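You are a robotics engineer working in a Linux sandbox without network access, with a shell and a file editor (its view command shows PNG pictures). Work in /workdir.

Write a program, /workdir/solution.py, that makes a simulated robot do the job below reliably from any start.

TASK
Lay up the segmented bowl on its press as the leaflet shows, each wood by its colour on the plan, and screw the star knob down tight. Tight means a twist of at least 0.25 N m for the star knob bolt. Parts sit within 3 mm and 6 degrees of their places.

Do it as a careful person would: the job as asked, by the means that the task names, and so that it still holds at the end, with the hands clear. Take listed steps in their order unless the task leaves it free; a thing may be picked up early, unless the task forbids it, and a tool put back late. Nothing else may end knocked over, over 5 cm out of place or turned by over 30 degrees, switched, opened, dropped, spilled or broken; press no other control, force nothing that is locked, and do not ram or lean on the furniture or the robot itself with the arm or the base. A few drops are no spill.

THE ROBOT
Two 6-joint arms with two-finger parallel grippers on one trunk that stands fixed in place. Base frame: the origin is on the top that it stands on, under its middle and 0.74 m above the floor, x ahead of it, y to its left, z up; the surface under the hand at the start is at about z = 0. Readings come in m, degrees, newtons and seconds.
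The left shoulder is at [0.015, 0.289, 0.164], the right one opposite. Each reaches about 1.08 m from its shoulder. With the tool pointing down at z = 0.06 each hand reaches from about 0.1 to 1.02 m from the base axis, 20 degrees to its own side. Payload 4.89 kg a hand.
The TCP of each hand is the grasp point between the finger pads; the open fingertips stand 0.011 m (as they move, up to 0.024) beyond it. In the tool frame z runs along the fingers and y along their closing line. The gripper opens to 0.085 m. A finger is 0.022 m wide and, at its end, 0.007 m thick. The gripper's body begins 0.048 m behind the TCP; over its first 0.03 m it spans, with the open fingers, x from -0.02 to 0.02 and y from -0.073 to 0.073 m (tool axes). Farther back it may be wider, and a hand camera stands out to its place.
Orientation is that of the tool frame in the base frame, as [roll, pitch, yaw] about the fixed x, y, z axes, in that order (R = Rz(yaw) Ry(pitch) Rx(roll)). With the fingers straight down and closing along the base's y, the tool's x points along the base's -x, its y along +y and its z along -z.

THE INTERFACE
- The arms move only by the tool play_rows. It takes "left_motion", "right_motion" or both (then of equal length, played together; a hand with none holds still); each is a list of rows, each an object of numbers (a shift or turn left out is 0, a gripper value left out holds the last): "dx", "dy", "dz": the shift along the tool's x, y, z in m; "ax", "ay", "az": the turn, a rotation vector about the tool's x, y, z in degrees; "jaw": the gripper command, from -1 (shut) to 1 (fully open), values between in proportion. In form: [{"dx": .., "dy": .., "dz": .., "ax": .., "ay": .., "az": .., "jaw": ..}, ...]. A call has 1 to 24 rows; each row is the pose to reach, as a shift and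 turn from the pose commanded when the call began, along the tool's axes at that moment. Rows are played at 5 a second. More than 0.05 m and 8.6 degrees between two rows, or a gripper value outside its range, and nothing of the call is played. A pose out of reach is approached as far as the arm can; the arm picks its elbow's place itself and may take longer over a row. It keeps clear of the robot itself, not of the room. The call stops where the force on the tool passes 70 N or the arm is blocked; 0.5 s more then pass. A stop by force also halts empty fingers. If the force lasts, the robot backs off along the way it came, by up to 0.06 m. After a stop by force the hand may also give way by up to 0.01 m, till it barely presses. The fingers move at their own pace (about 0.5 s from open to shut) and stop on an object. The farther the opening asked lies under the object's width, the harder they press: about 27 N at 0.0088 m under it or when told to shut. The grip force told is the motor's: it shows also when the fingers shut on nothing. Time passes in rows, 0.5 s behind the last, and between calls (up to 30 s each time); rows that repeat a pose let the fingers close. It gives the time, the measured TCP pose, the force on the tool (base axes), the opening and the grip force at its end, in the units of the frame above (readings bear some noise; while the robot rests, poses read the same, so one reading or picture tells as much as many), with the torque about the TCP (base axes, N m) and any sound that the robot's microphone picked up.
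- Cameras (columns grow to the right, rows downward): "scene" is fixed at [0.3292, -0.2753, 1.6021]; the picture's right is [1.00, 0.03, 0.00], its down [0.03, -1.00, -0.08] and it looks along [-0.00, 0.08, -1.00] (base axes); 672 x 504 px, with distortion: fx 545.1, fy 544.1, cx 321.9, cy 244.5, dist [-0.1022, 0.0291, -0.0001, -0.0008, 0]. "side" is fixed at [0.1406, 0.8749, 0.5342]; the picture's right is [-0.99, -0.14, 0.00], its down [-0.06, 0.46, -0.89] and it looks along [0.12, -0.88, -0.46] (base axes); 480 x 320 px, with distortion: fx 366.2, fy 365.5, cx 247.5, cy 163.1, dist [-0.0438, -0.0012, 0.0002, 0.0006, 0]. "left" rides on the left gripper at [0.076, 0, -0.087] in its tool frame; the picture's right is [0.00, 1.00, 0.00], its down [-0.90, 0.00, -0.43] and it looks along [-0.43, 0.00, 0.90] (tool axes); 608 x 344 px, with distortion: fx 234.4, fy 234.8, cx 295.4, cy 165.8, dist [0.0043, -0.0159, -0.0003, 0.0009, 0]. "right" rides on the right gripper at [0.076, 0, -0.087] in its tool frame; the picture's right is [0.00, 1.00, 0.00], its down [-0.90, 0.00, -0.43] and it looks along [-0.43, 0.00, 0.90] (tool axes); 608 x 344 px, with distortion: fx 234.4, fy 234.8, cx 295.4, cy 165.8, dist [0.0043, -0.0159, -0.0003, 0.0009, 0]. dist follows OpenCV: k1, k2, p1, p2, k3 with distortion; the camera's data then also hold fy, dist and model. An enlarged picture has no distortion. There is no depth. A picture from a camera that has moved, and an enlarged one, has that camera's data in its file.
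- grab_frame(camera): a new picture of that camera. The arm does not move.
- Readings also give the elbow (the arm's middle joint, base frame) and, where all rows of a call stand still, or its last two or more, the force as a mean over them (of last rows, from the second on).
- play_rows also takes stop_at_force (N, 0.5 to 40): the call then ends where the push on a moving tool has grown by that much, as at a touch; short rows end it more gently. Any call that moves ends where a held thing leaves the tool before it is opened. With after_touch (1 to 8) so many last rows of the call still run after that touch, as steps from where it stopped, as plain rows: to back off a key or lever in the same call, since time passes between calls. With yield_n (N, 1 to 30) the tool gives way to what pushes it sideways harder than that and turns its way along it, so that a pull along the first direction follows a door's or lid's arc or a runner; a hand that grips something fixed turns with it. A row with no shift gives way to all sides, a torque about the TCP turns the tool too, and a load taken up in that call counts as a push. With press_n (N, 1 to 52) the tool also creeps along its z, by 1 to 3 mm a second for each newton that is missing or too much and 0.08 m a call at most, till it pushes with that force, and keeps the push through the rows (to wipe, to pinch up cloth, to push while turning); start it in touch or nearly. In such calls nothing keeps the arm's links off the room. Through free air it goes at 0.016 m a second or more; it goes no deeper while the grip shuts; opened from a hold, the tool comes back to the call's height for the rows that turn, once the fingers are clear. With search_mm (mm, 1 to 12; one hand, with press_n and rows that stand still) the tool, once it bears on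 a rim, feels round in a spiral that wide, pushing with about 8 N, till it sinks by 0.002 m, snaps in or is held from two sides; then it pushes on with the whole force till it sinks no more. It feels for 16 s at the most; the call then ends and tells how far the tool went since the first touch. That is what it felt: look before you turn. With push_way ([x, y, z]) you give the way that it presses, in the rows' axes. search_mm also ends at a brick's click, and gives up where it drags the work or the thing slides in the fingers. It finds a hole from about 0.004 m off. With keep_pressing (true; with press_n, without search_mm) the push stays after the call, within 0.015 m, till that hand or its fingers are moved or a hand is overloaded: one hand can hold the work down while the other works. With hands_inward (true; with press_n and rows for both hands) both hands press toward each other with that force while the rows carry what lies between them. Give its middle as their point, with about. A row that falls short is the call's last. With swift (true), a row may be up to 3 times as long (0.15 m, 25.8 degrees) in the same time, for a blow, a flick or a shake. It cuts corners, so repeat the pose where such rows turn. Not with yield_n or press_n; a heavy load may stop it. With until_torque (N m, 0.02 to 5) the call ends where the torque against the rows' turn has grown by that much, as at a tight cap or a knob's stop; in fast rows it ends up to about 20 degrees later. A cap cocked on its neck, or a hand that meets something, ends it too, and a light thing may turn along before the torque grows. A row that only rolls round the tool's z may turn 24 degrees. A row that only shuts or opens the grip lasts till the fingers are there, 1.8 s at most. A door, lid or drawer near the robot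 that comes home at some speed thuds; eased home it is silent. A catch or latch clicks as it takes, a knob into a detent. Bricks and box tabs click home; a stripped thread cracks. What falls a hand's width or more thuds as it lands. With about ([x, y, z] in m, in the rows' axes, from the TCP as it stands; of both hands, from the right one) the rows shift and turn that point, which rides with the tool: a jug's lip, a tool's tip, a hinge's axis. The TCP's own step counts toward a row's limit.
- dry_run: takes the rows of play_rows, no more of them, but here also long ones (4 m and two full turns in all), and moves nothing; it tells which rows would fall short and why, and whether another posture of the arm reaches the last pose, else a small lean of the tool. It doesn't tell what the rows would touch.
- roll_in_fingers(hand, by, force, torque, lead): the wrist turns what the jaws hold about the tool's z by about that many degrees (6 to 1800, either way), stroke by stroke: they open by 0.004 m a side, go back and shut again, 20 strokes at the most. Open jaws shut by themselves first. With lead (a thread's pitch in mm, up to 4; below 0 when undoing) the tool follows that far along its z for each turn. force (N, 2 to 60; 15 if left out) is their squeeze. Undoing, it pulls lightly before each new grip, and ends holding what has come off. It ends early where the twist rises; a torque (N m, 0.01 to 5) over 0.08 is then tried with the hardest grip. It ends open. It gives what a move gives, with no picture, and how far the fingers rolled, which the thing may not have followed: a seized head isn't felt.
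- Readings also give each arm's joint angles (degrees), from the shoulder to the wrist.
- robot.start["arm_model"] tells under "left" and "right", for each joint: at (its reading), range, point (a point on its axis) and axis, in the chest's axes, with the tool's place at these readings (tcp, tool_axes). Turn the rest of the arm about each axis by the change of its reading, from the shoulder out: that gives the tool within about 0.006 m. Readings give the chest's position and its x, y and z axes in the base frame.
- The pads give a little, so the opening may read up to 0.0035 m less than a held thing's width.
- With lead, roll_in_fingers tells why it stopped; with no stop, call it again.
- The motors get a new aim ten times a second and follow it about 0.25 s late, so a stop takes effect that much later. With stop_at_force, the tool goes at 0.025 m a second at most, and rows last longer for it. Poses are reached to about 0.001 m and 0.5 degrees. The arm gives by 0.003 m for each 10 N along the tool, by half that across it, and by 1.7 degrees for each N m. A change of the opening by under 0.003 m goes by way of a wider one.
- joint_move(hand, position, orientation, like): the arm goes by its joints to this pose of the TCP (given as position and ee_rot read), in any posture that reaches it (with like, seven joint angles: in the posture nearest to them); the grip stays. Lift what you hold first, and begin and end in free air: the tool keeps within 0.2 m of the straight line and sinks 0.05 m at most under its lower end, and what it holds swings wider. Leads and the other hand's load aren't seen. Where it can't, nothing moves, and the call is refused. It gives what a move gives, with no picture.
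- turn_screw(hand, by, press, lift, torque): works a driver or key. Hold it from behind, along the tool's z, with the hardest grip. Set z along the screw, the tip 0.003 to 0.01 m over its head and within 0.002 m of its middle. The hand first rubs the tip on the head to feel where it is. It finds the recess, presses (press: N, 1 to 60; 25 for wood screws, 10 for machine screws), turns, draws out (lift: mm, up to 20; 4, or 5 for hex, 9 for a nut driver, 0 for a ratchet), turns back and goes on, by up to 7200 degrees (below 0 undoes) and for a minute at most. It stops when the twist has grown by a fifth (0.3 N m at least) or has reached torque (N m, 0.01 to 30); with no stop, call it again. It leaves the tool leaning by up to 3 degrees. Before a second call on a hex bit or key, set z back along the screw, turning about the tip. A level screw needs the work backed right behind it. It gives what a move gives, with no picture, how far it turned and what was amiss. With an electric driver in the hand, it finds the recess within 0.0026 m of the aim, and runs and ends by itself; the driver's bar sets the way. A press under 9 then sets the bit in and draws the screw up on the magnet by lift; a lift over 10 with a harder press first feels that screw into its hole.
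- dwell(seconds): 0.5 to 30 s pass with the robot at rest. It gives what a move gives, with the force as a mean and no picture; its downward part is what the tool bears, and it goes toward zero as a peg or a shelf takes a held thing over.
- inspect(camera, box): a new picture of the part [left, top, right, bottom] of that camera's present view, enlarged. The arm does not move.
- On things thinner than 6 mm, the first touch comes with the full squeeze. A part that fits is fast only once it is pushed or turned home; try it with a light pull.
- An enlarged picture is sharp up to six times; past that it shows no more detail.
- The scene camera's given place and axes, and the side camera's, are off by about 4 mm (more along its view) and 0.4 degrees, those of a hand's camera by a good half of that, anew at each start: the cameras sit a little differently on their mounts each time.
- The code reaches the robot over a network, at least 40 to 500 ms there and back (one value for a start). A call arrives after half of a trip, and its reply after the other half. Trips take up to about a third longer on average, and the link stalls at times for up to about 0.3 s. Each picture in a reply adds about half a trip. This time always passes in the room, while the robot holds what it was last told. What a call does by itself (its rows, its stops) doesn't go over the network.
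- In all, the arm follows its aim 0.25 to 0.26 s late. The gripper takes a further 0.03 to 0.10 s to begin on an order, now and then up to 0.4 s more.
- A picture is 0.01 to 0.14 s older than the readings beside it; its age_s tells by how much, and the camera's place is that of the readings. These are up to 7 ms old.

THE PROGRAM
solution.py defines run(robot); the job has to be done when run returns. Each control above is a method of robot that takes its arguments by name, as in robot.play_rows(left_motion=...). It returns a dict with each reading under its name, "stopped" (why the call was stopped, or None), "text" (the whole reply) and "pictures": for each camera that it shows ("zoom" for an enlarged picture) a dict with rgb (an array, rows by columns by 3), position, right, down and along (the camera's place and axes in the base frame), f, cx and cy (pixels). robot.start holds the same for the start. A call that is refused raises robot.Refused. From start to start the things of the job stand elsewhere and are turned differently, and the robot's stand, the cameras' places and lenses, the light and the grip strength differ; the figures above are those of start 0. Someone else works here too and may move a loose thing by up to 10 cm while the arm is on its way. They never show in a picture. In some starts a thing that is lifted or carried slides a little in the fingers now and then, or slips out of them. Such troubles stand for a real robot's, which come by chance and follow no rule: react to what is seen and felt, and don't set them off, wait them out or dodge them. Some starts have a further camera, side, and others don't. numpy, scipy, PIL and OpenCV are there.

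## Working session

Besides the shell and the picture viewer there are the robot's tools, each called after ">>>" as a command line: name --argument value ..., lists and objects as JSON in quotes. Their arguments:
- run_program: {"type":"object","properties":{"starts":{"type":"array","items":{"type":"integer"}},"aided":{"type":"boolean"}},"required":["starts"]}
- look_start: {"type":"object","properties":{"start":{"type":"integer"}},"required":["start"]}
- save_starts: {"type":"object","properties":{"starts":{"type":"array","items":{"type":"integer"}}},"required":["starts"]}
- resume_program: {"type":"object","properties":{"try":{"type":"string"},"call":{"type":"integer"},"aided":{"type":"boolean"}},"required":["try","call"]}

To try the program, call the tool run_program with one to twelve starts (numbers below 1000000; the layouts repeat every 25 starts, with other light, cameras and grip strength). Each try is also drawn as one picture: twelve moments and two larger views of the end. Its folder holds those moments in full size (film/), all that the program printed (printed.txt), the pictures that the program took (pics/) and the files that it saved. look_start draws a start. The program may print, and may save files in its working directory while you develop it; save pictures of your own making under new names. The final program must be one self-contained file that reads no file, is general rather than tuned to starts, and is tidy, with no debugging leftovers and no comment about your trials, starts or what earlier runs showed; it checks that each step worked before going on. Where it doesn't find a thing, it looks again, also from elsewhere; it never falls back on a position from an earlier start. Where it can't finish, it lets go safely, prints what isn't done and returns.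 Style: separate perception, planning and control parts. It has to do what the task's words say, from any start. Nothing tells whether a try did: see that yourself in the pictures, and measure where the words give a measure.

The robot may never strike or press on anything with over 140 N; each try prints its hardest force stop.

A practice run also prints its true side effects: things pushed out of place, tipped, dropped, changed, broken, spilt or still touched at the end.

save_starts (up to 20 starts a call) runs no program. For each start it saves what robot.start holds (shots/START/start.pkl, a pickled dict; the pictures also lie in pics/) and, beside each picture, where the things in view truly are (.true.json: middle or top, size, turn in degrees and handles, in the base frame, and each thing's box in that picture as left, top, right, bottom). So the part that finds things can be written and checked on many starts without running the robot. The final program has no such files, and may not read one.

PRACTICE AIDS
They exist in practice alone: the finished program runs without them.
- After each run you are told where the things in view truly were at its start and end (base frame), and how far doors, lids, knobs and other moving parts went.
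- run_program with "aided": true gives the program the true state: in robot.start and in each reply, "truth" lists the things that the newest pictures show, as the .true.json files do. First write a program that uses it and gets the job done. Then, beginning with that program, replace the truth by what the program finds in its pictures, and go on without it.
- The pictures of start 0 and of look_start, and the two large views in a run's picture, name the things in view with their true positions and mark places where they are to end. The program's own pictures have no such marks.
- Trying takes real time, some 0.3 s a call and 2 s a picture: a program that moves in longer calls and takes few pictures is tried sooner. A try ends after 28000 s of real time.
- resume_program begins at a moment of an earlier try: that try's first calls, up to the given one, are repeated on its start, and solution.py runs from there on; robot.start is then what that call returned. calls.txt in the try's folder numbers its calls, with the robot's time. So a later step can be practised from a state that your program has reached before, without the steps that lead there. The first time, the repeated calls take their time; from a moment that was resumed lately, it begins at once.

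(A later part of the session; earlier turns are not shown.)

```bash
cd /workdir; ls runs/034_start218/film | tail -20; python - <<'E'
import glob, cv2, numpy as np
tiles=[]
for r in sorted(glob.glob('runs/034_*')):
    f=sorted(glob.glob(r+'/film/*.png'))
    im=cv2.imread(r+'/film.png')
    last=cv2.imread(f[-1])
    t=cv2.resize(last,(480,360))
    cv2.putText(t,r[-3:],(5,25),0,0.8,(0,0,255),2)
    tiles.append(t)
cv2.imwrite('dev/ends034.png',np.vstack([np.hstack(tiles[i:i+4]) for i in range(0,12,4)]))
E
grep -n "not seen in the hand" -B25 -A12 solution.py | head -120; tail -90 runs/034_start218/calls.txt | cut -c1-200
```

```text
00_0s.png
01_51s.png
02_76s.png
03_150s.png
04_214s.png
05_276s.png
06_391s.png
07_484s.png
08_665s.png
09_917s.png
10_1024s.png
11_1165s.png
2114-        thing.pose = pose
2115-
2116-    def check_load(self):
2117-        self.load.pose = self.arm.pose @ self.held
2118-        if not self.arm.holds_something:
2119-            raise Trouble(f"the {self.load.shape.name} has slipped out of the fingers")
2120-
2121-    def side_views(self):
2122-        """The load as the idle hand sees it along the line of the pads: one view, or none."""
2123-        helper, views = self.other(self.arm), []
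2124-        tools = self.planner.crosswise(helper.side, self.load.centre, self.arm.pose[:3, 1], self.arm.balls)
2125-        for tool in itertools.islice(tools, 3):
2126-            if self.reaches(helper, tool):
2127-                views.append((helper.look(self.load.corners, 20)[0], self.balls))
2128-                break
2129-        self.go(helper, self.planner.parking)
2130-        return views
2131-
2132-    def measure_load(self, from_two_sides=False):
2133-        """Brings the pose of the thing in the hand up to date."""
2134-        self.check_load()
2135-        views = self.side_views() if from_two_sides else []
2136-        thing, tool = self.load, self.arm.pose
2137-        pose = in_hand(thing, [*views, self.arm.look(thing.corners, 14)], self.world, tool)
2138-        if pose is None:
2139:            raise Trouble(f"the {thing.shape.name} is not seen in the hand")
2140-        thing.pose = spun_like(pose, thing.pose) if thing.shape in TURNED_PARTS else pose
2141-        self.held = inverse(tool) @ thing.pose
2142-
2143-    # ---- Handling
2144-
2145-    def grasp(self, transfer, first_doubt=6.0):
2146-        """Closes the fingers on a thing, which is measured twice on the way to it."""
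2147-        arm, thing, grip = self.arm, transfer.thing, transfer.grip
2148-        self.go(arm, thing.pose @ grip.tool @ shift(z=-HOVER), transfer.opening)
2149-        for back, doubt in ((32.0, first_doubt), (0.0, 1.5)):
2150-            self.measure(thing, doubt)
2151-            tool = thing.pose @ grip.tool @ shift(z=-back)
647 1002.0 s play_rows
648 1002.8 s play_rows
649 1003.5 s play_rows
650 1004.3 s play_rows
651 1006.2 s play_rows
652 1009.8 s play_rows
653 1013.4 s play_rows
654 1015.1 s play_rows
655 1017.9 s play_rows
656 1018.6 s play_rows
657 1020.6 s play_rows
658 1024.2 s play_rows
659 1027.7 s play_rows
660 1029.1 s play_rows
661 1031.8 s play_rows
662 1032.6 s play_rows
663 1033.3 s play_rows
664 1034.1 s play_rows
665 1034.8 s play_rows
666 1035.6 s play_rows
667 1037.5 s play_rows
668 1041.1 s play_rows
669 1045.4 s play_rows
670 1048.0 s play_rows
671 1050.7 s play_rows
672 1051.5 s play_rows
673 1052.2 s play_rows
674 1053.0 s play_rows
675 1053.7 s play_rows
676 1054.5 s play_rows
677 1056.6 s play_rows
678 1060.2 s play_rows
679 1063.8 s play_rows
680 1065.1 s play_rows
681 1067.9 s play_rows
682 1068.6 s play_rows
683 1069.4 s play_rows
684 1070.1 s play_rows
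685 1070.9 s play_rows
686 1071.6 s play_rows
687 1073.6 s play_rows
688 1077.2 s play_rows
689 1080.7 s play_rows
690 1082.1 s play_rows
691 1084.8 s play_rows
692 1085.6 s play_rows
693 1086.3 s play_rows
694 1087.1 s play_rows
695 1087.8 s play_rows
696 1089.7 s play_rows
697 1093.2 s play_rows
698 1096.8 s play_rows
699 1099.0 s play_rows
700 1101.8 s play_rows
701 1102.5 s play_rows
702 1103.3 s play_rows
703 1104.0 s play_rows
704 1104.8 s play_rows
705 1105.5 s play_rows
706 1107.5 s play_rows
707 1111.0 s play_rows
708 1114.6 s play_rows
709 1117.0 s play_rows
710 1119.7 s play_rows
711 1120.5 s play_rows
712 1121.2 s play_rows
713 1122.0 s play_rows
714 1122.7 s play_rows
715 1123.5 s play_rows
716 1125.6 s play_rows
717 1129.2 s play_rows
718 1132.1 s play_rows
719 1132.8 s play_rows
720 1133.6 s play_rows
721 1134.4 s play_rows
722 1135.1 s play_rows
723 1135.9 s play_rows
724 1136.6 s play_rows
725 1137.4 s play_rows
726 1138.1 s play_rows
727 1139.1 s play_rows
728 1141.3 s play_rows
729 1143.7 s play_rows
730 1145.3 s play_rows
731 1147.4 s play_rows
732 1148.1 s play_rows
733 1149.7 s play_rows
734 1154.8 s play_rows
735 1160.4 s play_rows
736 1164.9 s play_rows
```

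View /workdir/runs/034_start218/film.png

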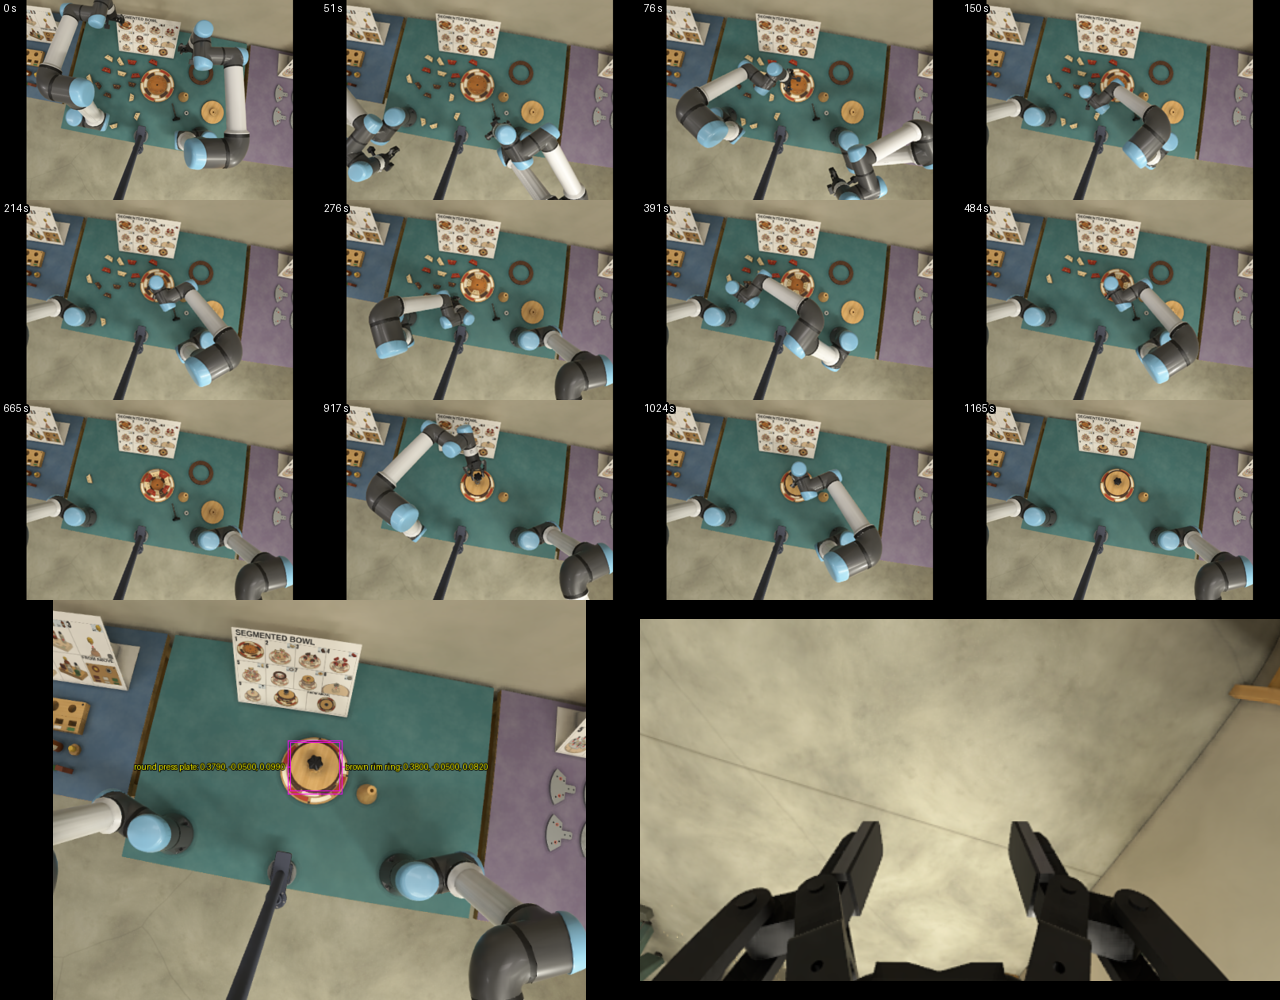

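View /workdir/dev/ends034.png

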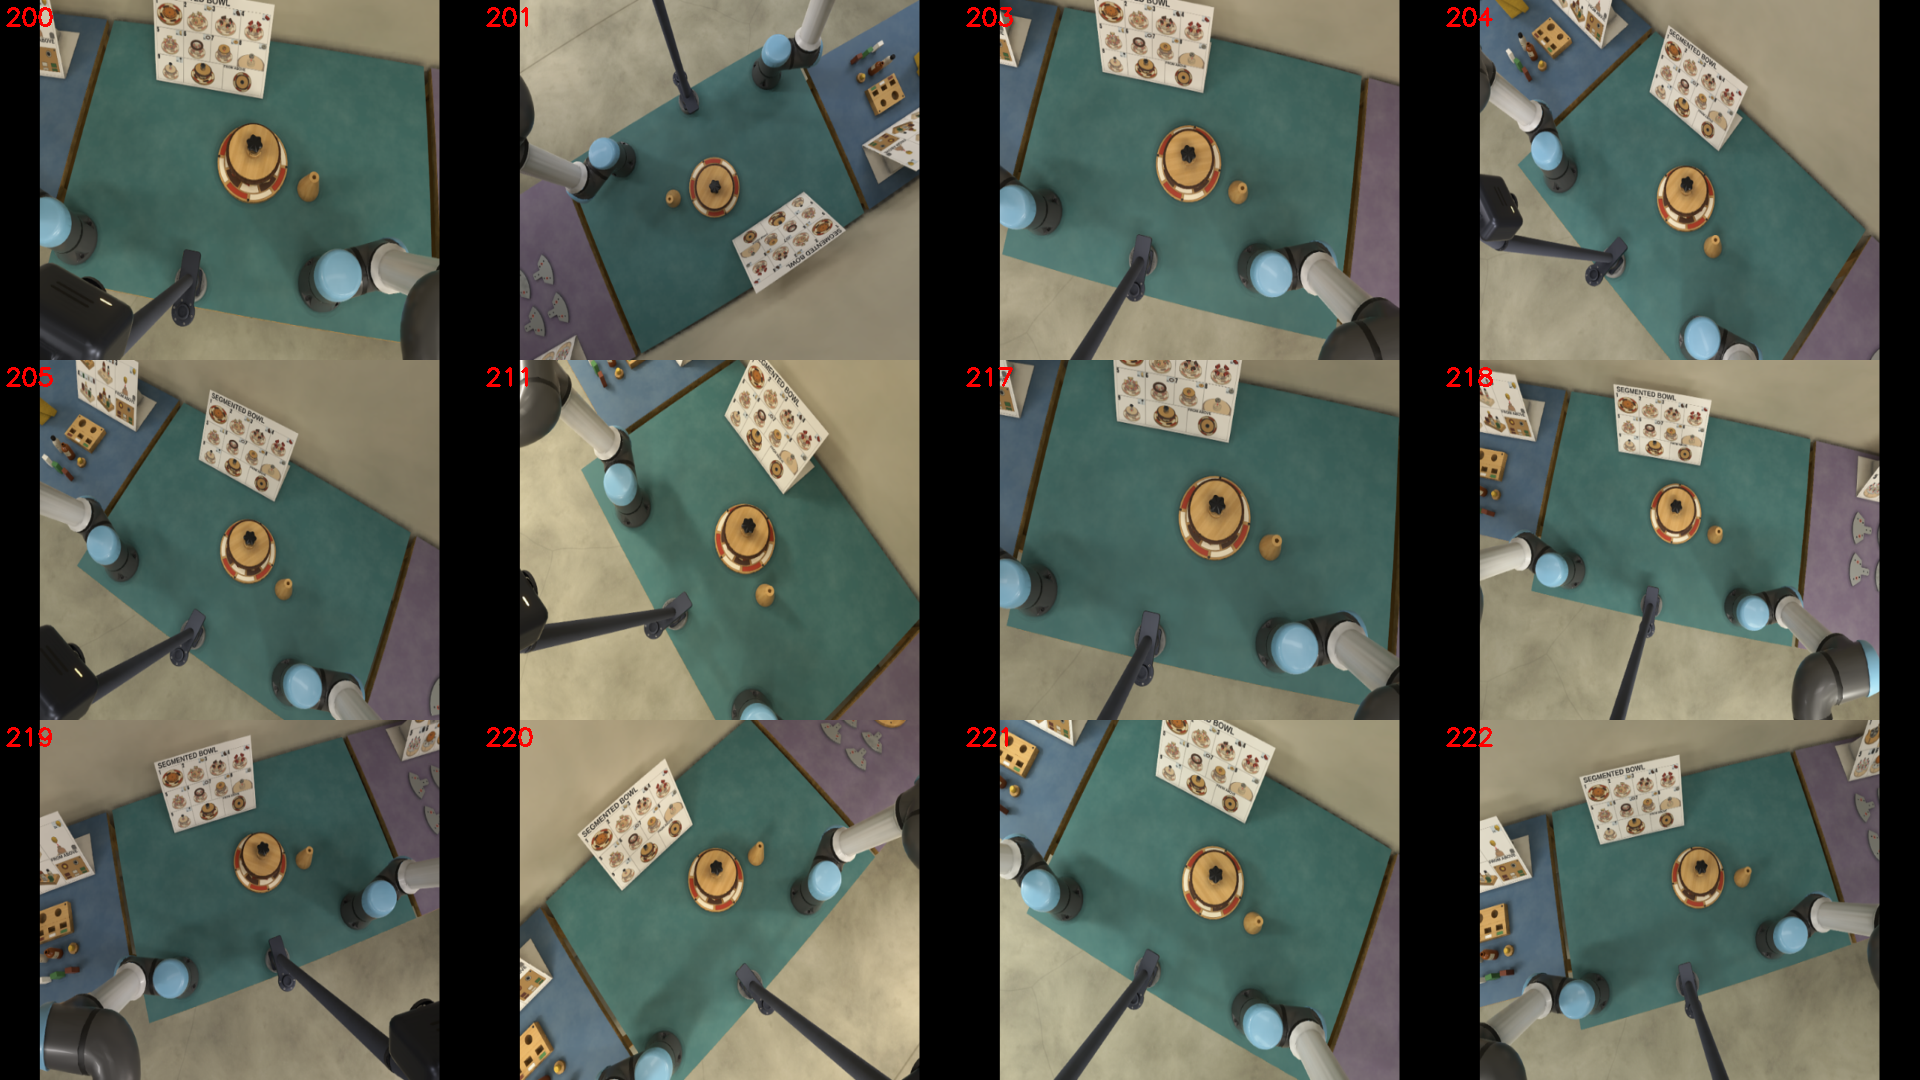

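```bash
cd /workdir; grep -v play_rows runs/034_start218/calls.txt | awk '$2>700 && $2<900' | cut -c1-120; ls runs/034_start218/pics | tail -70 | tr '\n' ' '; echo; grep -c "left the tool\|slipped" runs/03[34]_*/printed.txt; grep -h trouble runs/03[34]_*/printed.txt | sed 's/row [0-9]*//' | sort | uniq -c; grep -h tightened runs/03[34]_*/printed.txt | awk '{print $(NF-2)}' | sort | sed -n '1p;$p'
```

```text
487 701.9 s inspect
491 705.9 s inspect
498 715.4 s inspect
500 717.9 s inspect
508 725.3 s inspect
511 732.6 s inspect
513 735.3 s inspect
521 748.1 s inspect
524 755.8 s inspect
532 779.0 s inspect
533 779.1 s inspect
534 779.2 s inspect
535 779.2 s inspect
536 779.3 s inspect
537 779.4 s inspect
538 779.5 s inspect
539 779.5 s inspect
540 779.6 s inspect
544 795.1 s inspect
547 801.7 s inspect
550 811.4 s inspect
552 819.7 s inspect
554 824.2 s inspect
557 827.5 s inspect
563 836.5 s inspect
565 839.2 s inspect
573 846.7 s inspect
575 851.2 s inspect
579 854.8 s inspect
586 864.1 s inspect
588 866.3 s inspect
596 873.1 s inspect
599 879.5 s inspect
601 882.1 s inspect
543_zoom.json 543_zoom.png 551_zoom.json 551_zoom.png 554_zoom.json 554_zoom.png 556_zoom.json 556_zoom.png 565_zoom.json 565_zoom.png 568_zoom.json 568_zoom.png 577_zoom.json 577_zoom.png 578_zoom.json 578_zoom.png 579_zoom.json 579_zoom.png 580_zoom.json 580_zoom.png 581_zoom.json 581_zoom.png 582_zoom.json 582_zoom.png 583_zoom.json 583_zoom.png 584_zoom.json 584_zoom.png 585_zoom.json 585_zoom.png 589_zoom.json 589_zoom.png 592_zoom.json 592_zoom.png 595_zoom.json 595_zoom.png 597_zoom.json 597_zoom.png 600_zoom.json 600_zoom.png 603_zoom.json 603_zoom.png 609_zoom.json 609_zoom.png 611_zoom.json 611_zoom.png 619_zoom.json 619_zoom.png 621_zoom.json 621_zoom.png 625_zoom.json 625_zoom.png 632_zoom.json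 632_zoom.png 634_zoom.json 634_zoom.png 643_zoom.json 643_zoom.png 646_zoom.json 646_zoom.png 648_zoom.json 648_zoom.png 659_zoom.json 659_zoom.png 664_zoom.json 664_zoom.png 669_zoom.json 669_zoom.png 673_zoom.json 673_zoom.png 
runs/033_start202/printed.txt:0
runs/033_start206/printed.txt:0
runs/033_start207/printed.txt:0
runs/033_start208/printed.txt:0
runs/033_start209/printed.txt:0
runs/033_start210/printed.txt:2
runs/033_start212/printed.txt:0
runs/033_start213/printed.txt:0
runs/033_start214/printed.txt:0
runs/033_start215/printed.txt:0
runs/033_start216/printed.txt:2
runs/033_start223/printed.txt:0
runs/034_start200/printed.txt:3
runs/034_start201/printed.txt:0
runs/034_start203/printed.txt:1
runs/034_start204/printed.txt:0
runs/034_start205/printed.txt:1
runs/034_start211/printed.txt:1
runs/034_start217/printed.txt:0
runs/034_start218/printed.txt:0
runs/034_start219/printed.txt:0
runs/034_start220/printed.txt:3
runs/034_start221/printed.txt:0
runs/034_start222/printed.txt:0
      1 trouble: the bolt holder is not where it was
      5 trouble: the left arm stopped on its way: stopped in  (left hand): the held thing left the tool; the commanded pose is now the measured one
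      4 trouble: the long red segment is not where it was
      1 trouble: the pressure plate is not seen in the hand
      8 trouble: the right arm stopped on its way: stopped in  (right hand): the held thing left the tool; the commanded pose is now the measured one
      3 trouble: the short brown segment is not where it was
      4 trouble: the short cream segment is not where it was
0.50
0.58
```

```bash
cd /workdir; python - <<'E'
import cv2, numpy as np
t=[]
for n in (554,556,565,568,589,592,595,597,600,603,609,611):
    im=cv2.resize(cv2.imread(f'runs/034_start218/pics/{n}_zoom.png'),(480,300)); cv2.putText(im,str(n),(5,25),0,0.8,(0,0,255),2); t.append(im)
cv2.imwrite('dev/plate218.png',np.vstack([np.hstack(t[i:i+4]) for i in range(0,12,4)]))
E
sed -n 519,560p runs/034_start218/calls.txt | tr '\n' ';'; cmp solution.py runs/034_start218/solution.py && cmp solution.py runs/033_start216/solution.py && echo same file
```

```text
519 747.3 s play_rows;520 748.1 s play_rows;521 748.1 s inspect;522 752.3 s play_rows;523 755.8 s play_rows;524 755.8 s inspect;525 760.6 s play_rows;526 762.0 s play_rows;527 762.9 s play_rows;528 765.3 s play_rows;529 770.9 s play_rows;530 776.5 s play_rows;531 779.0 s play_rows;532 779.0 s inspect;533 779.1 s inspect;534 779.2 s inspect;535 779.2 s inspect;536 779.3 s inspect;537 779.4 s inspect;538 779.5 s inspect;539 779.5 s inspect;540 779.6 s inspect;541 788.2 s play_rows;542 792.9 s play_rows;543 795.1 s play_rows;544 795.1 s inspect;545 799.9 s play_rows;546 801.7 s play_rows;547 801.7 s inspect;548 806.5 s play_rows;549 811.3 s play_rows;550 811.4 s inspect;551 819.7 s play_rows;552 819.7 s inspect;553 824.2 s play_rows;554 824.2 s inspect;555 826.7 s play_rows;556 827.5 s play_rows;557 827.5 s inspect;558 829.8 s play_rows;559 830.6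 s play_rows;560 831.9 s play_rows;same file
```

View /workdir/dev/plate218.png

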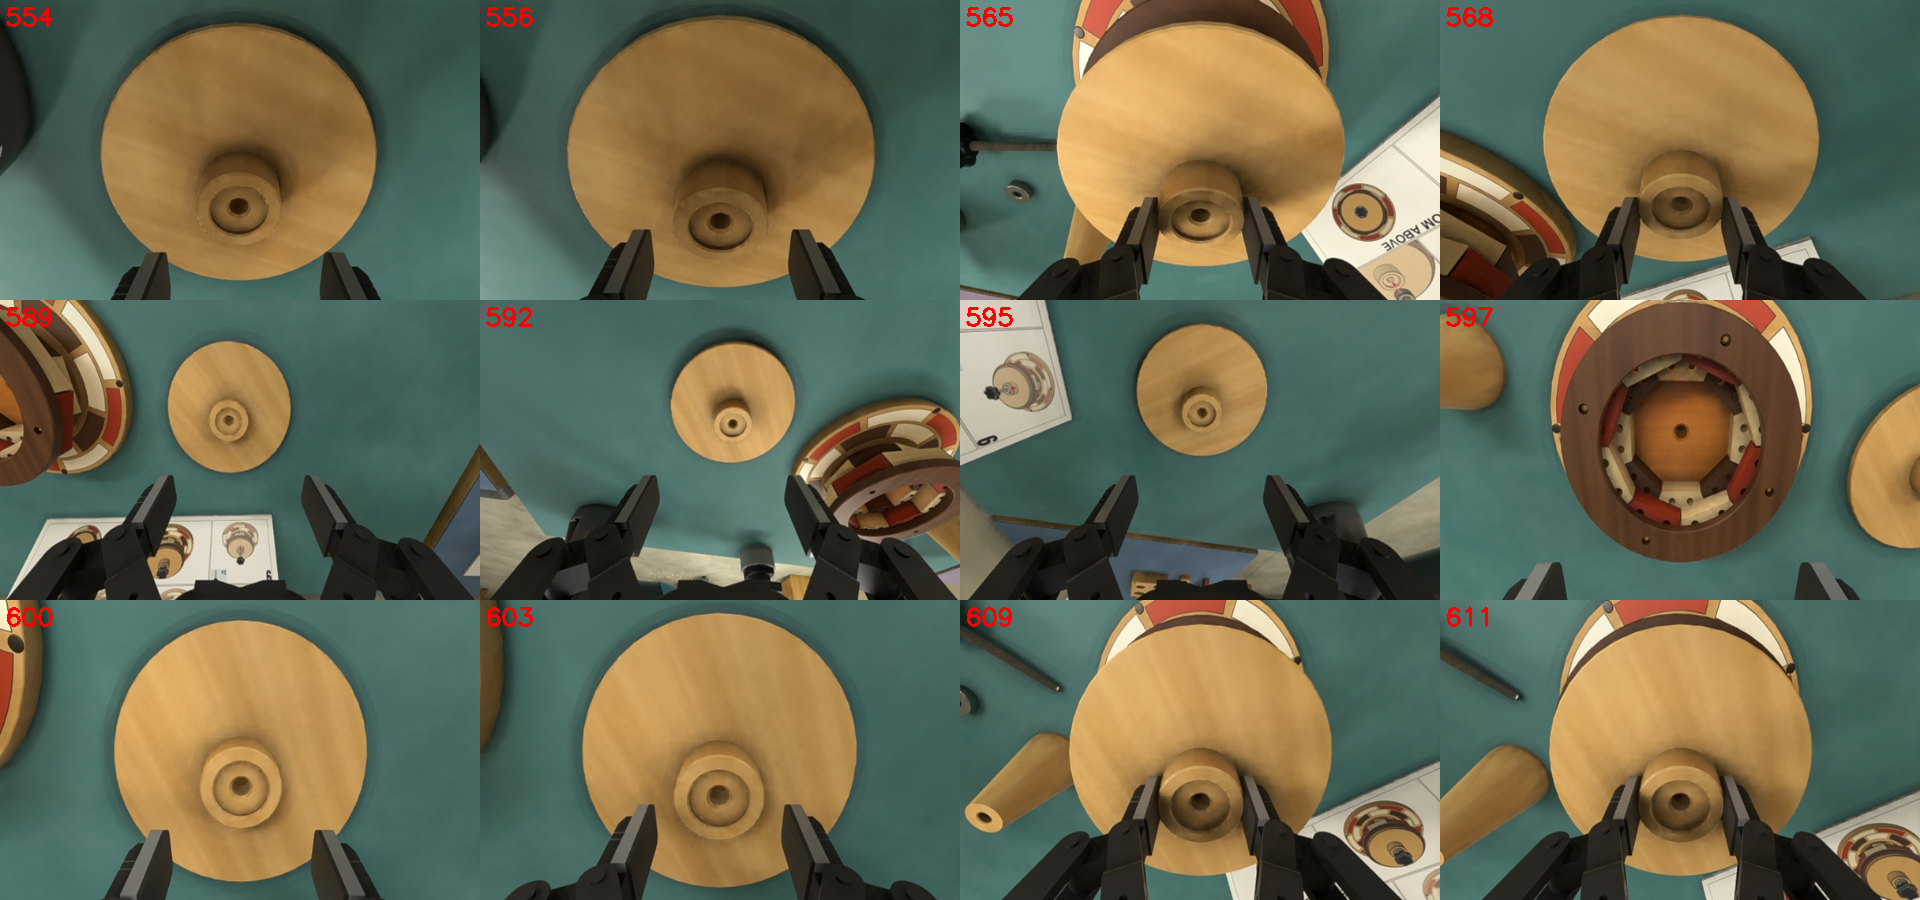

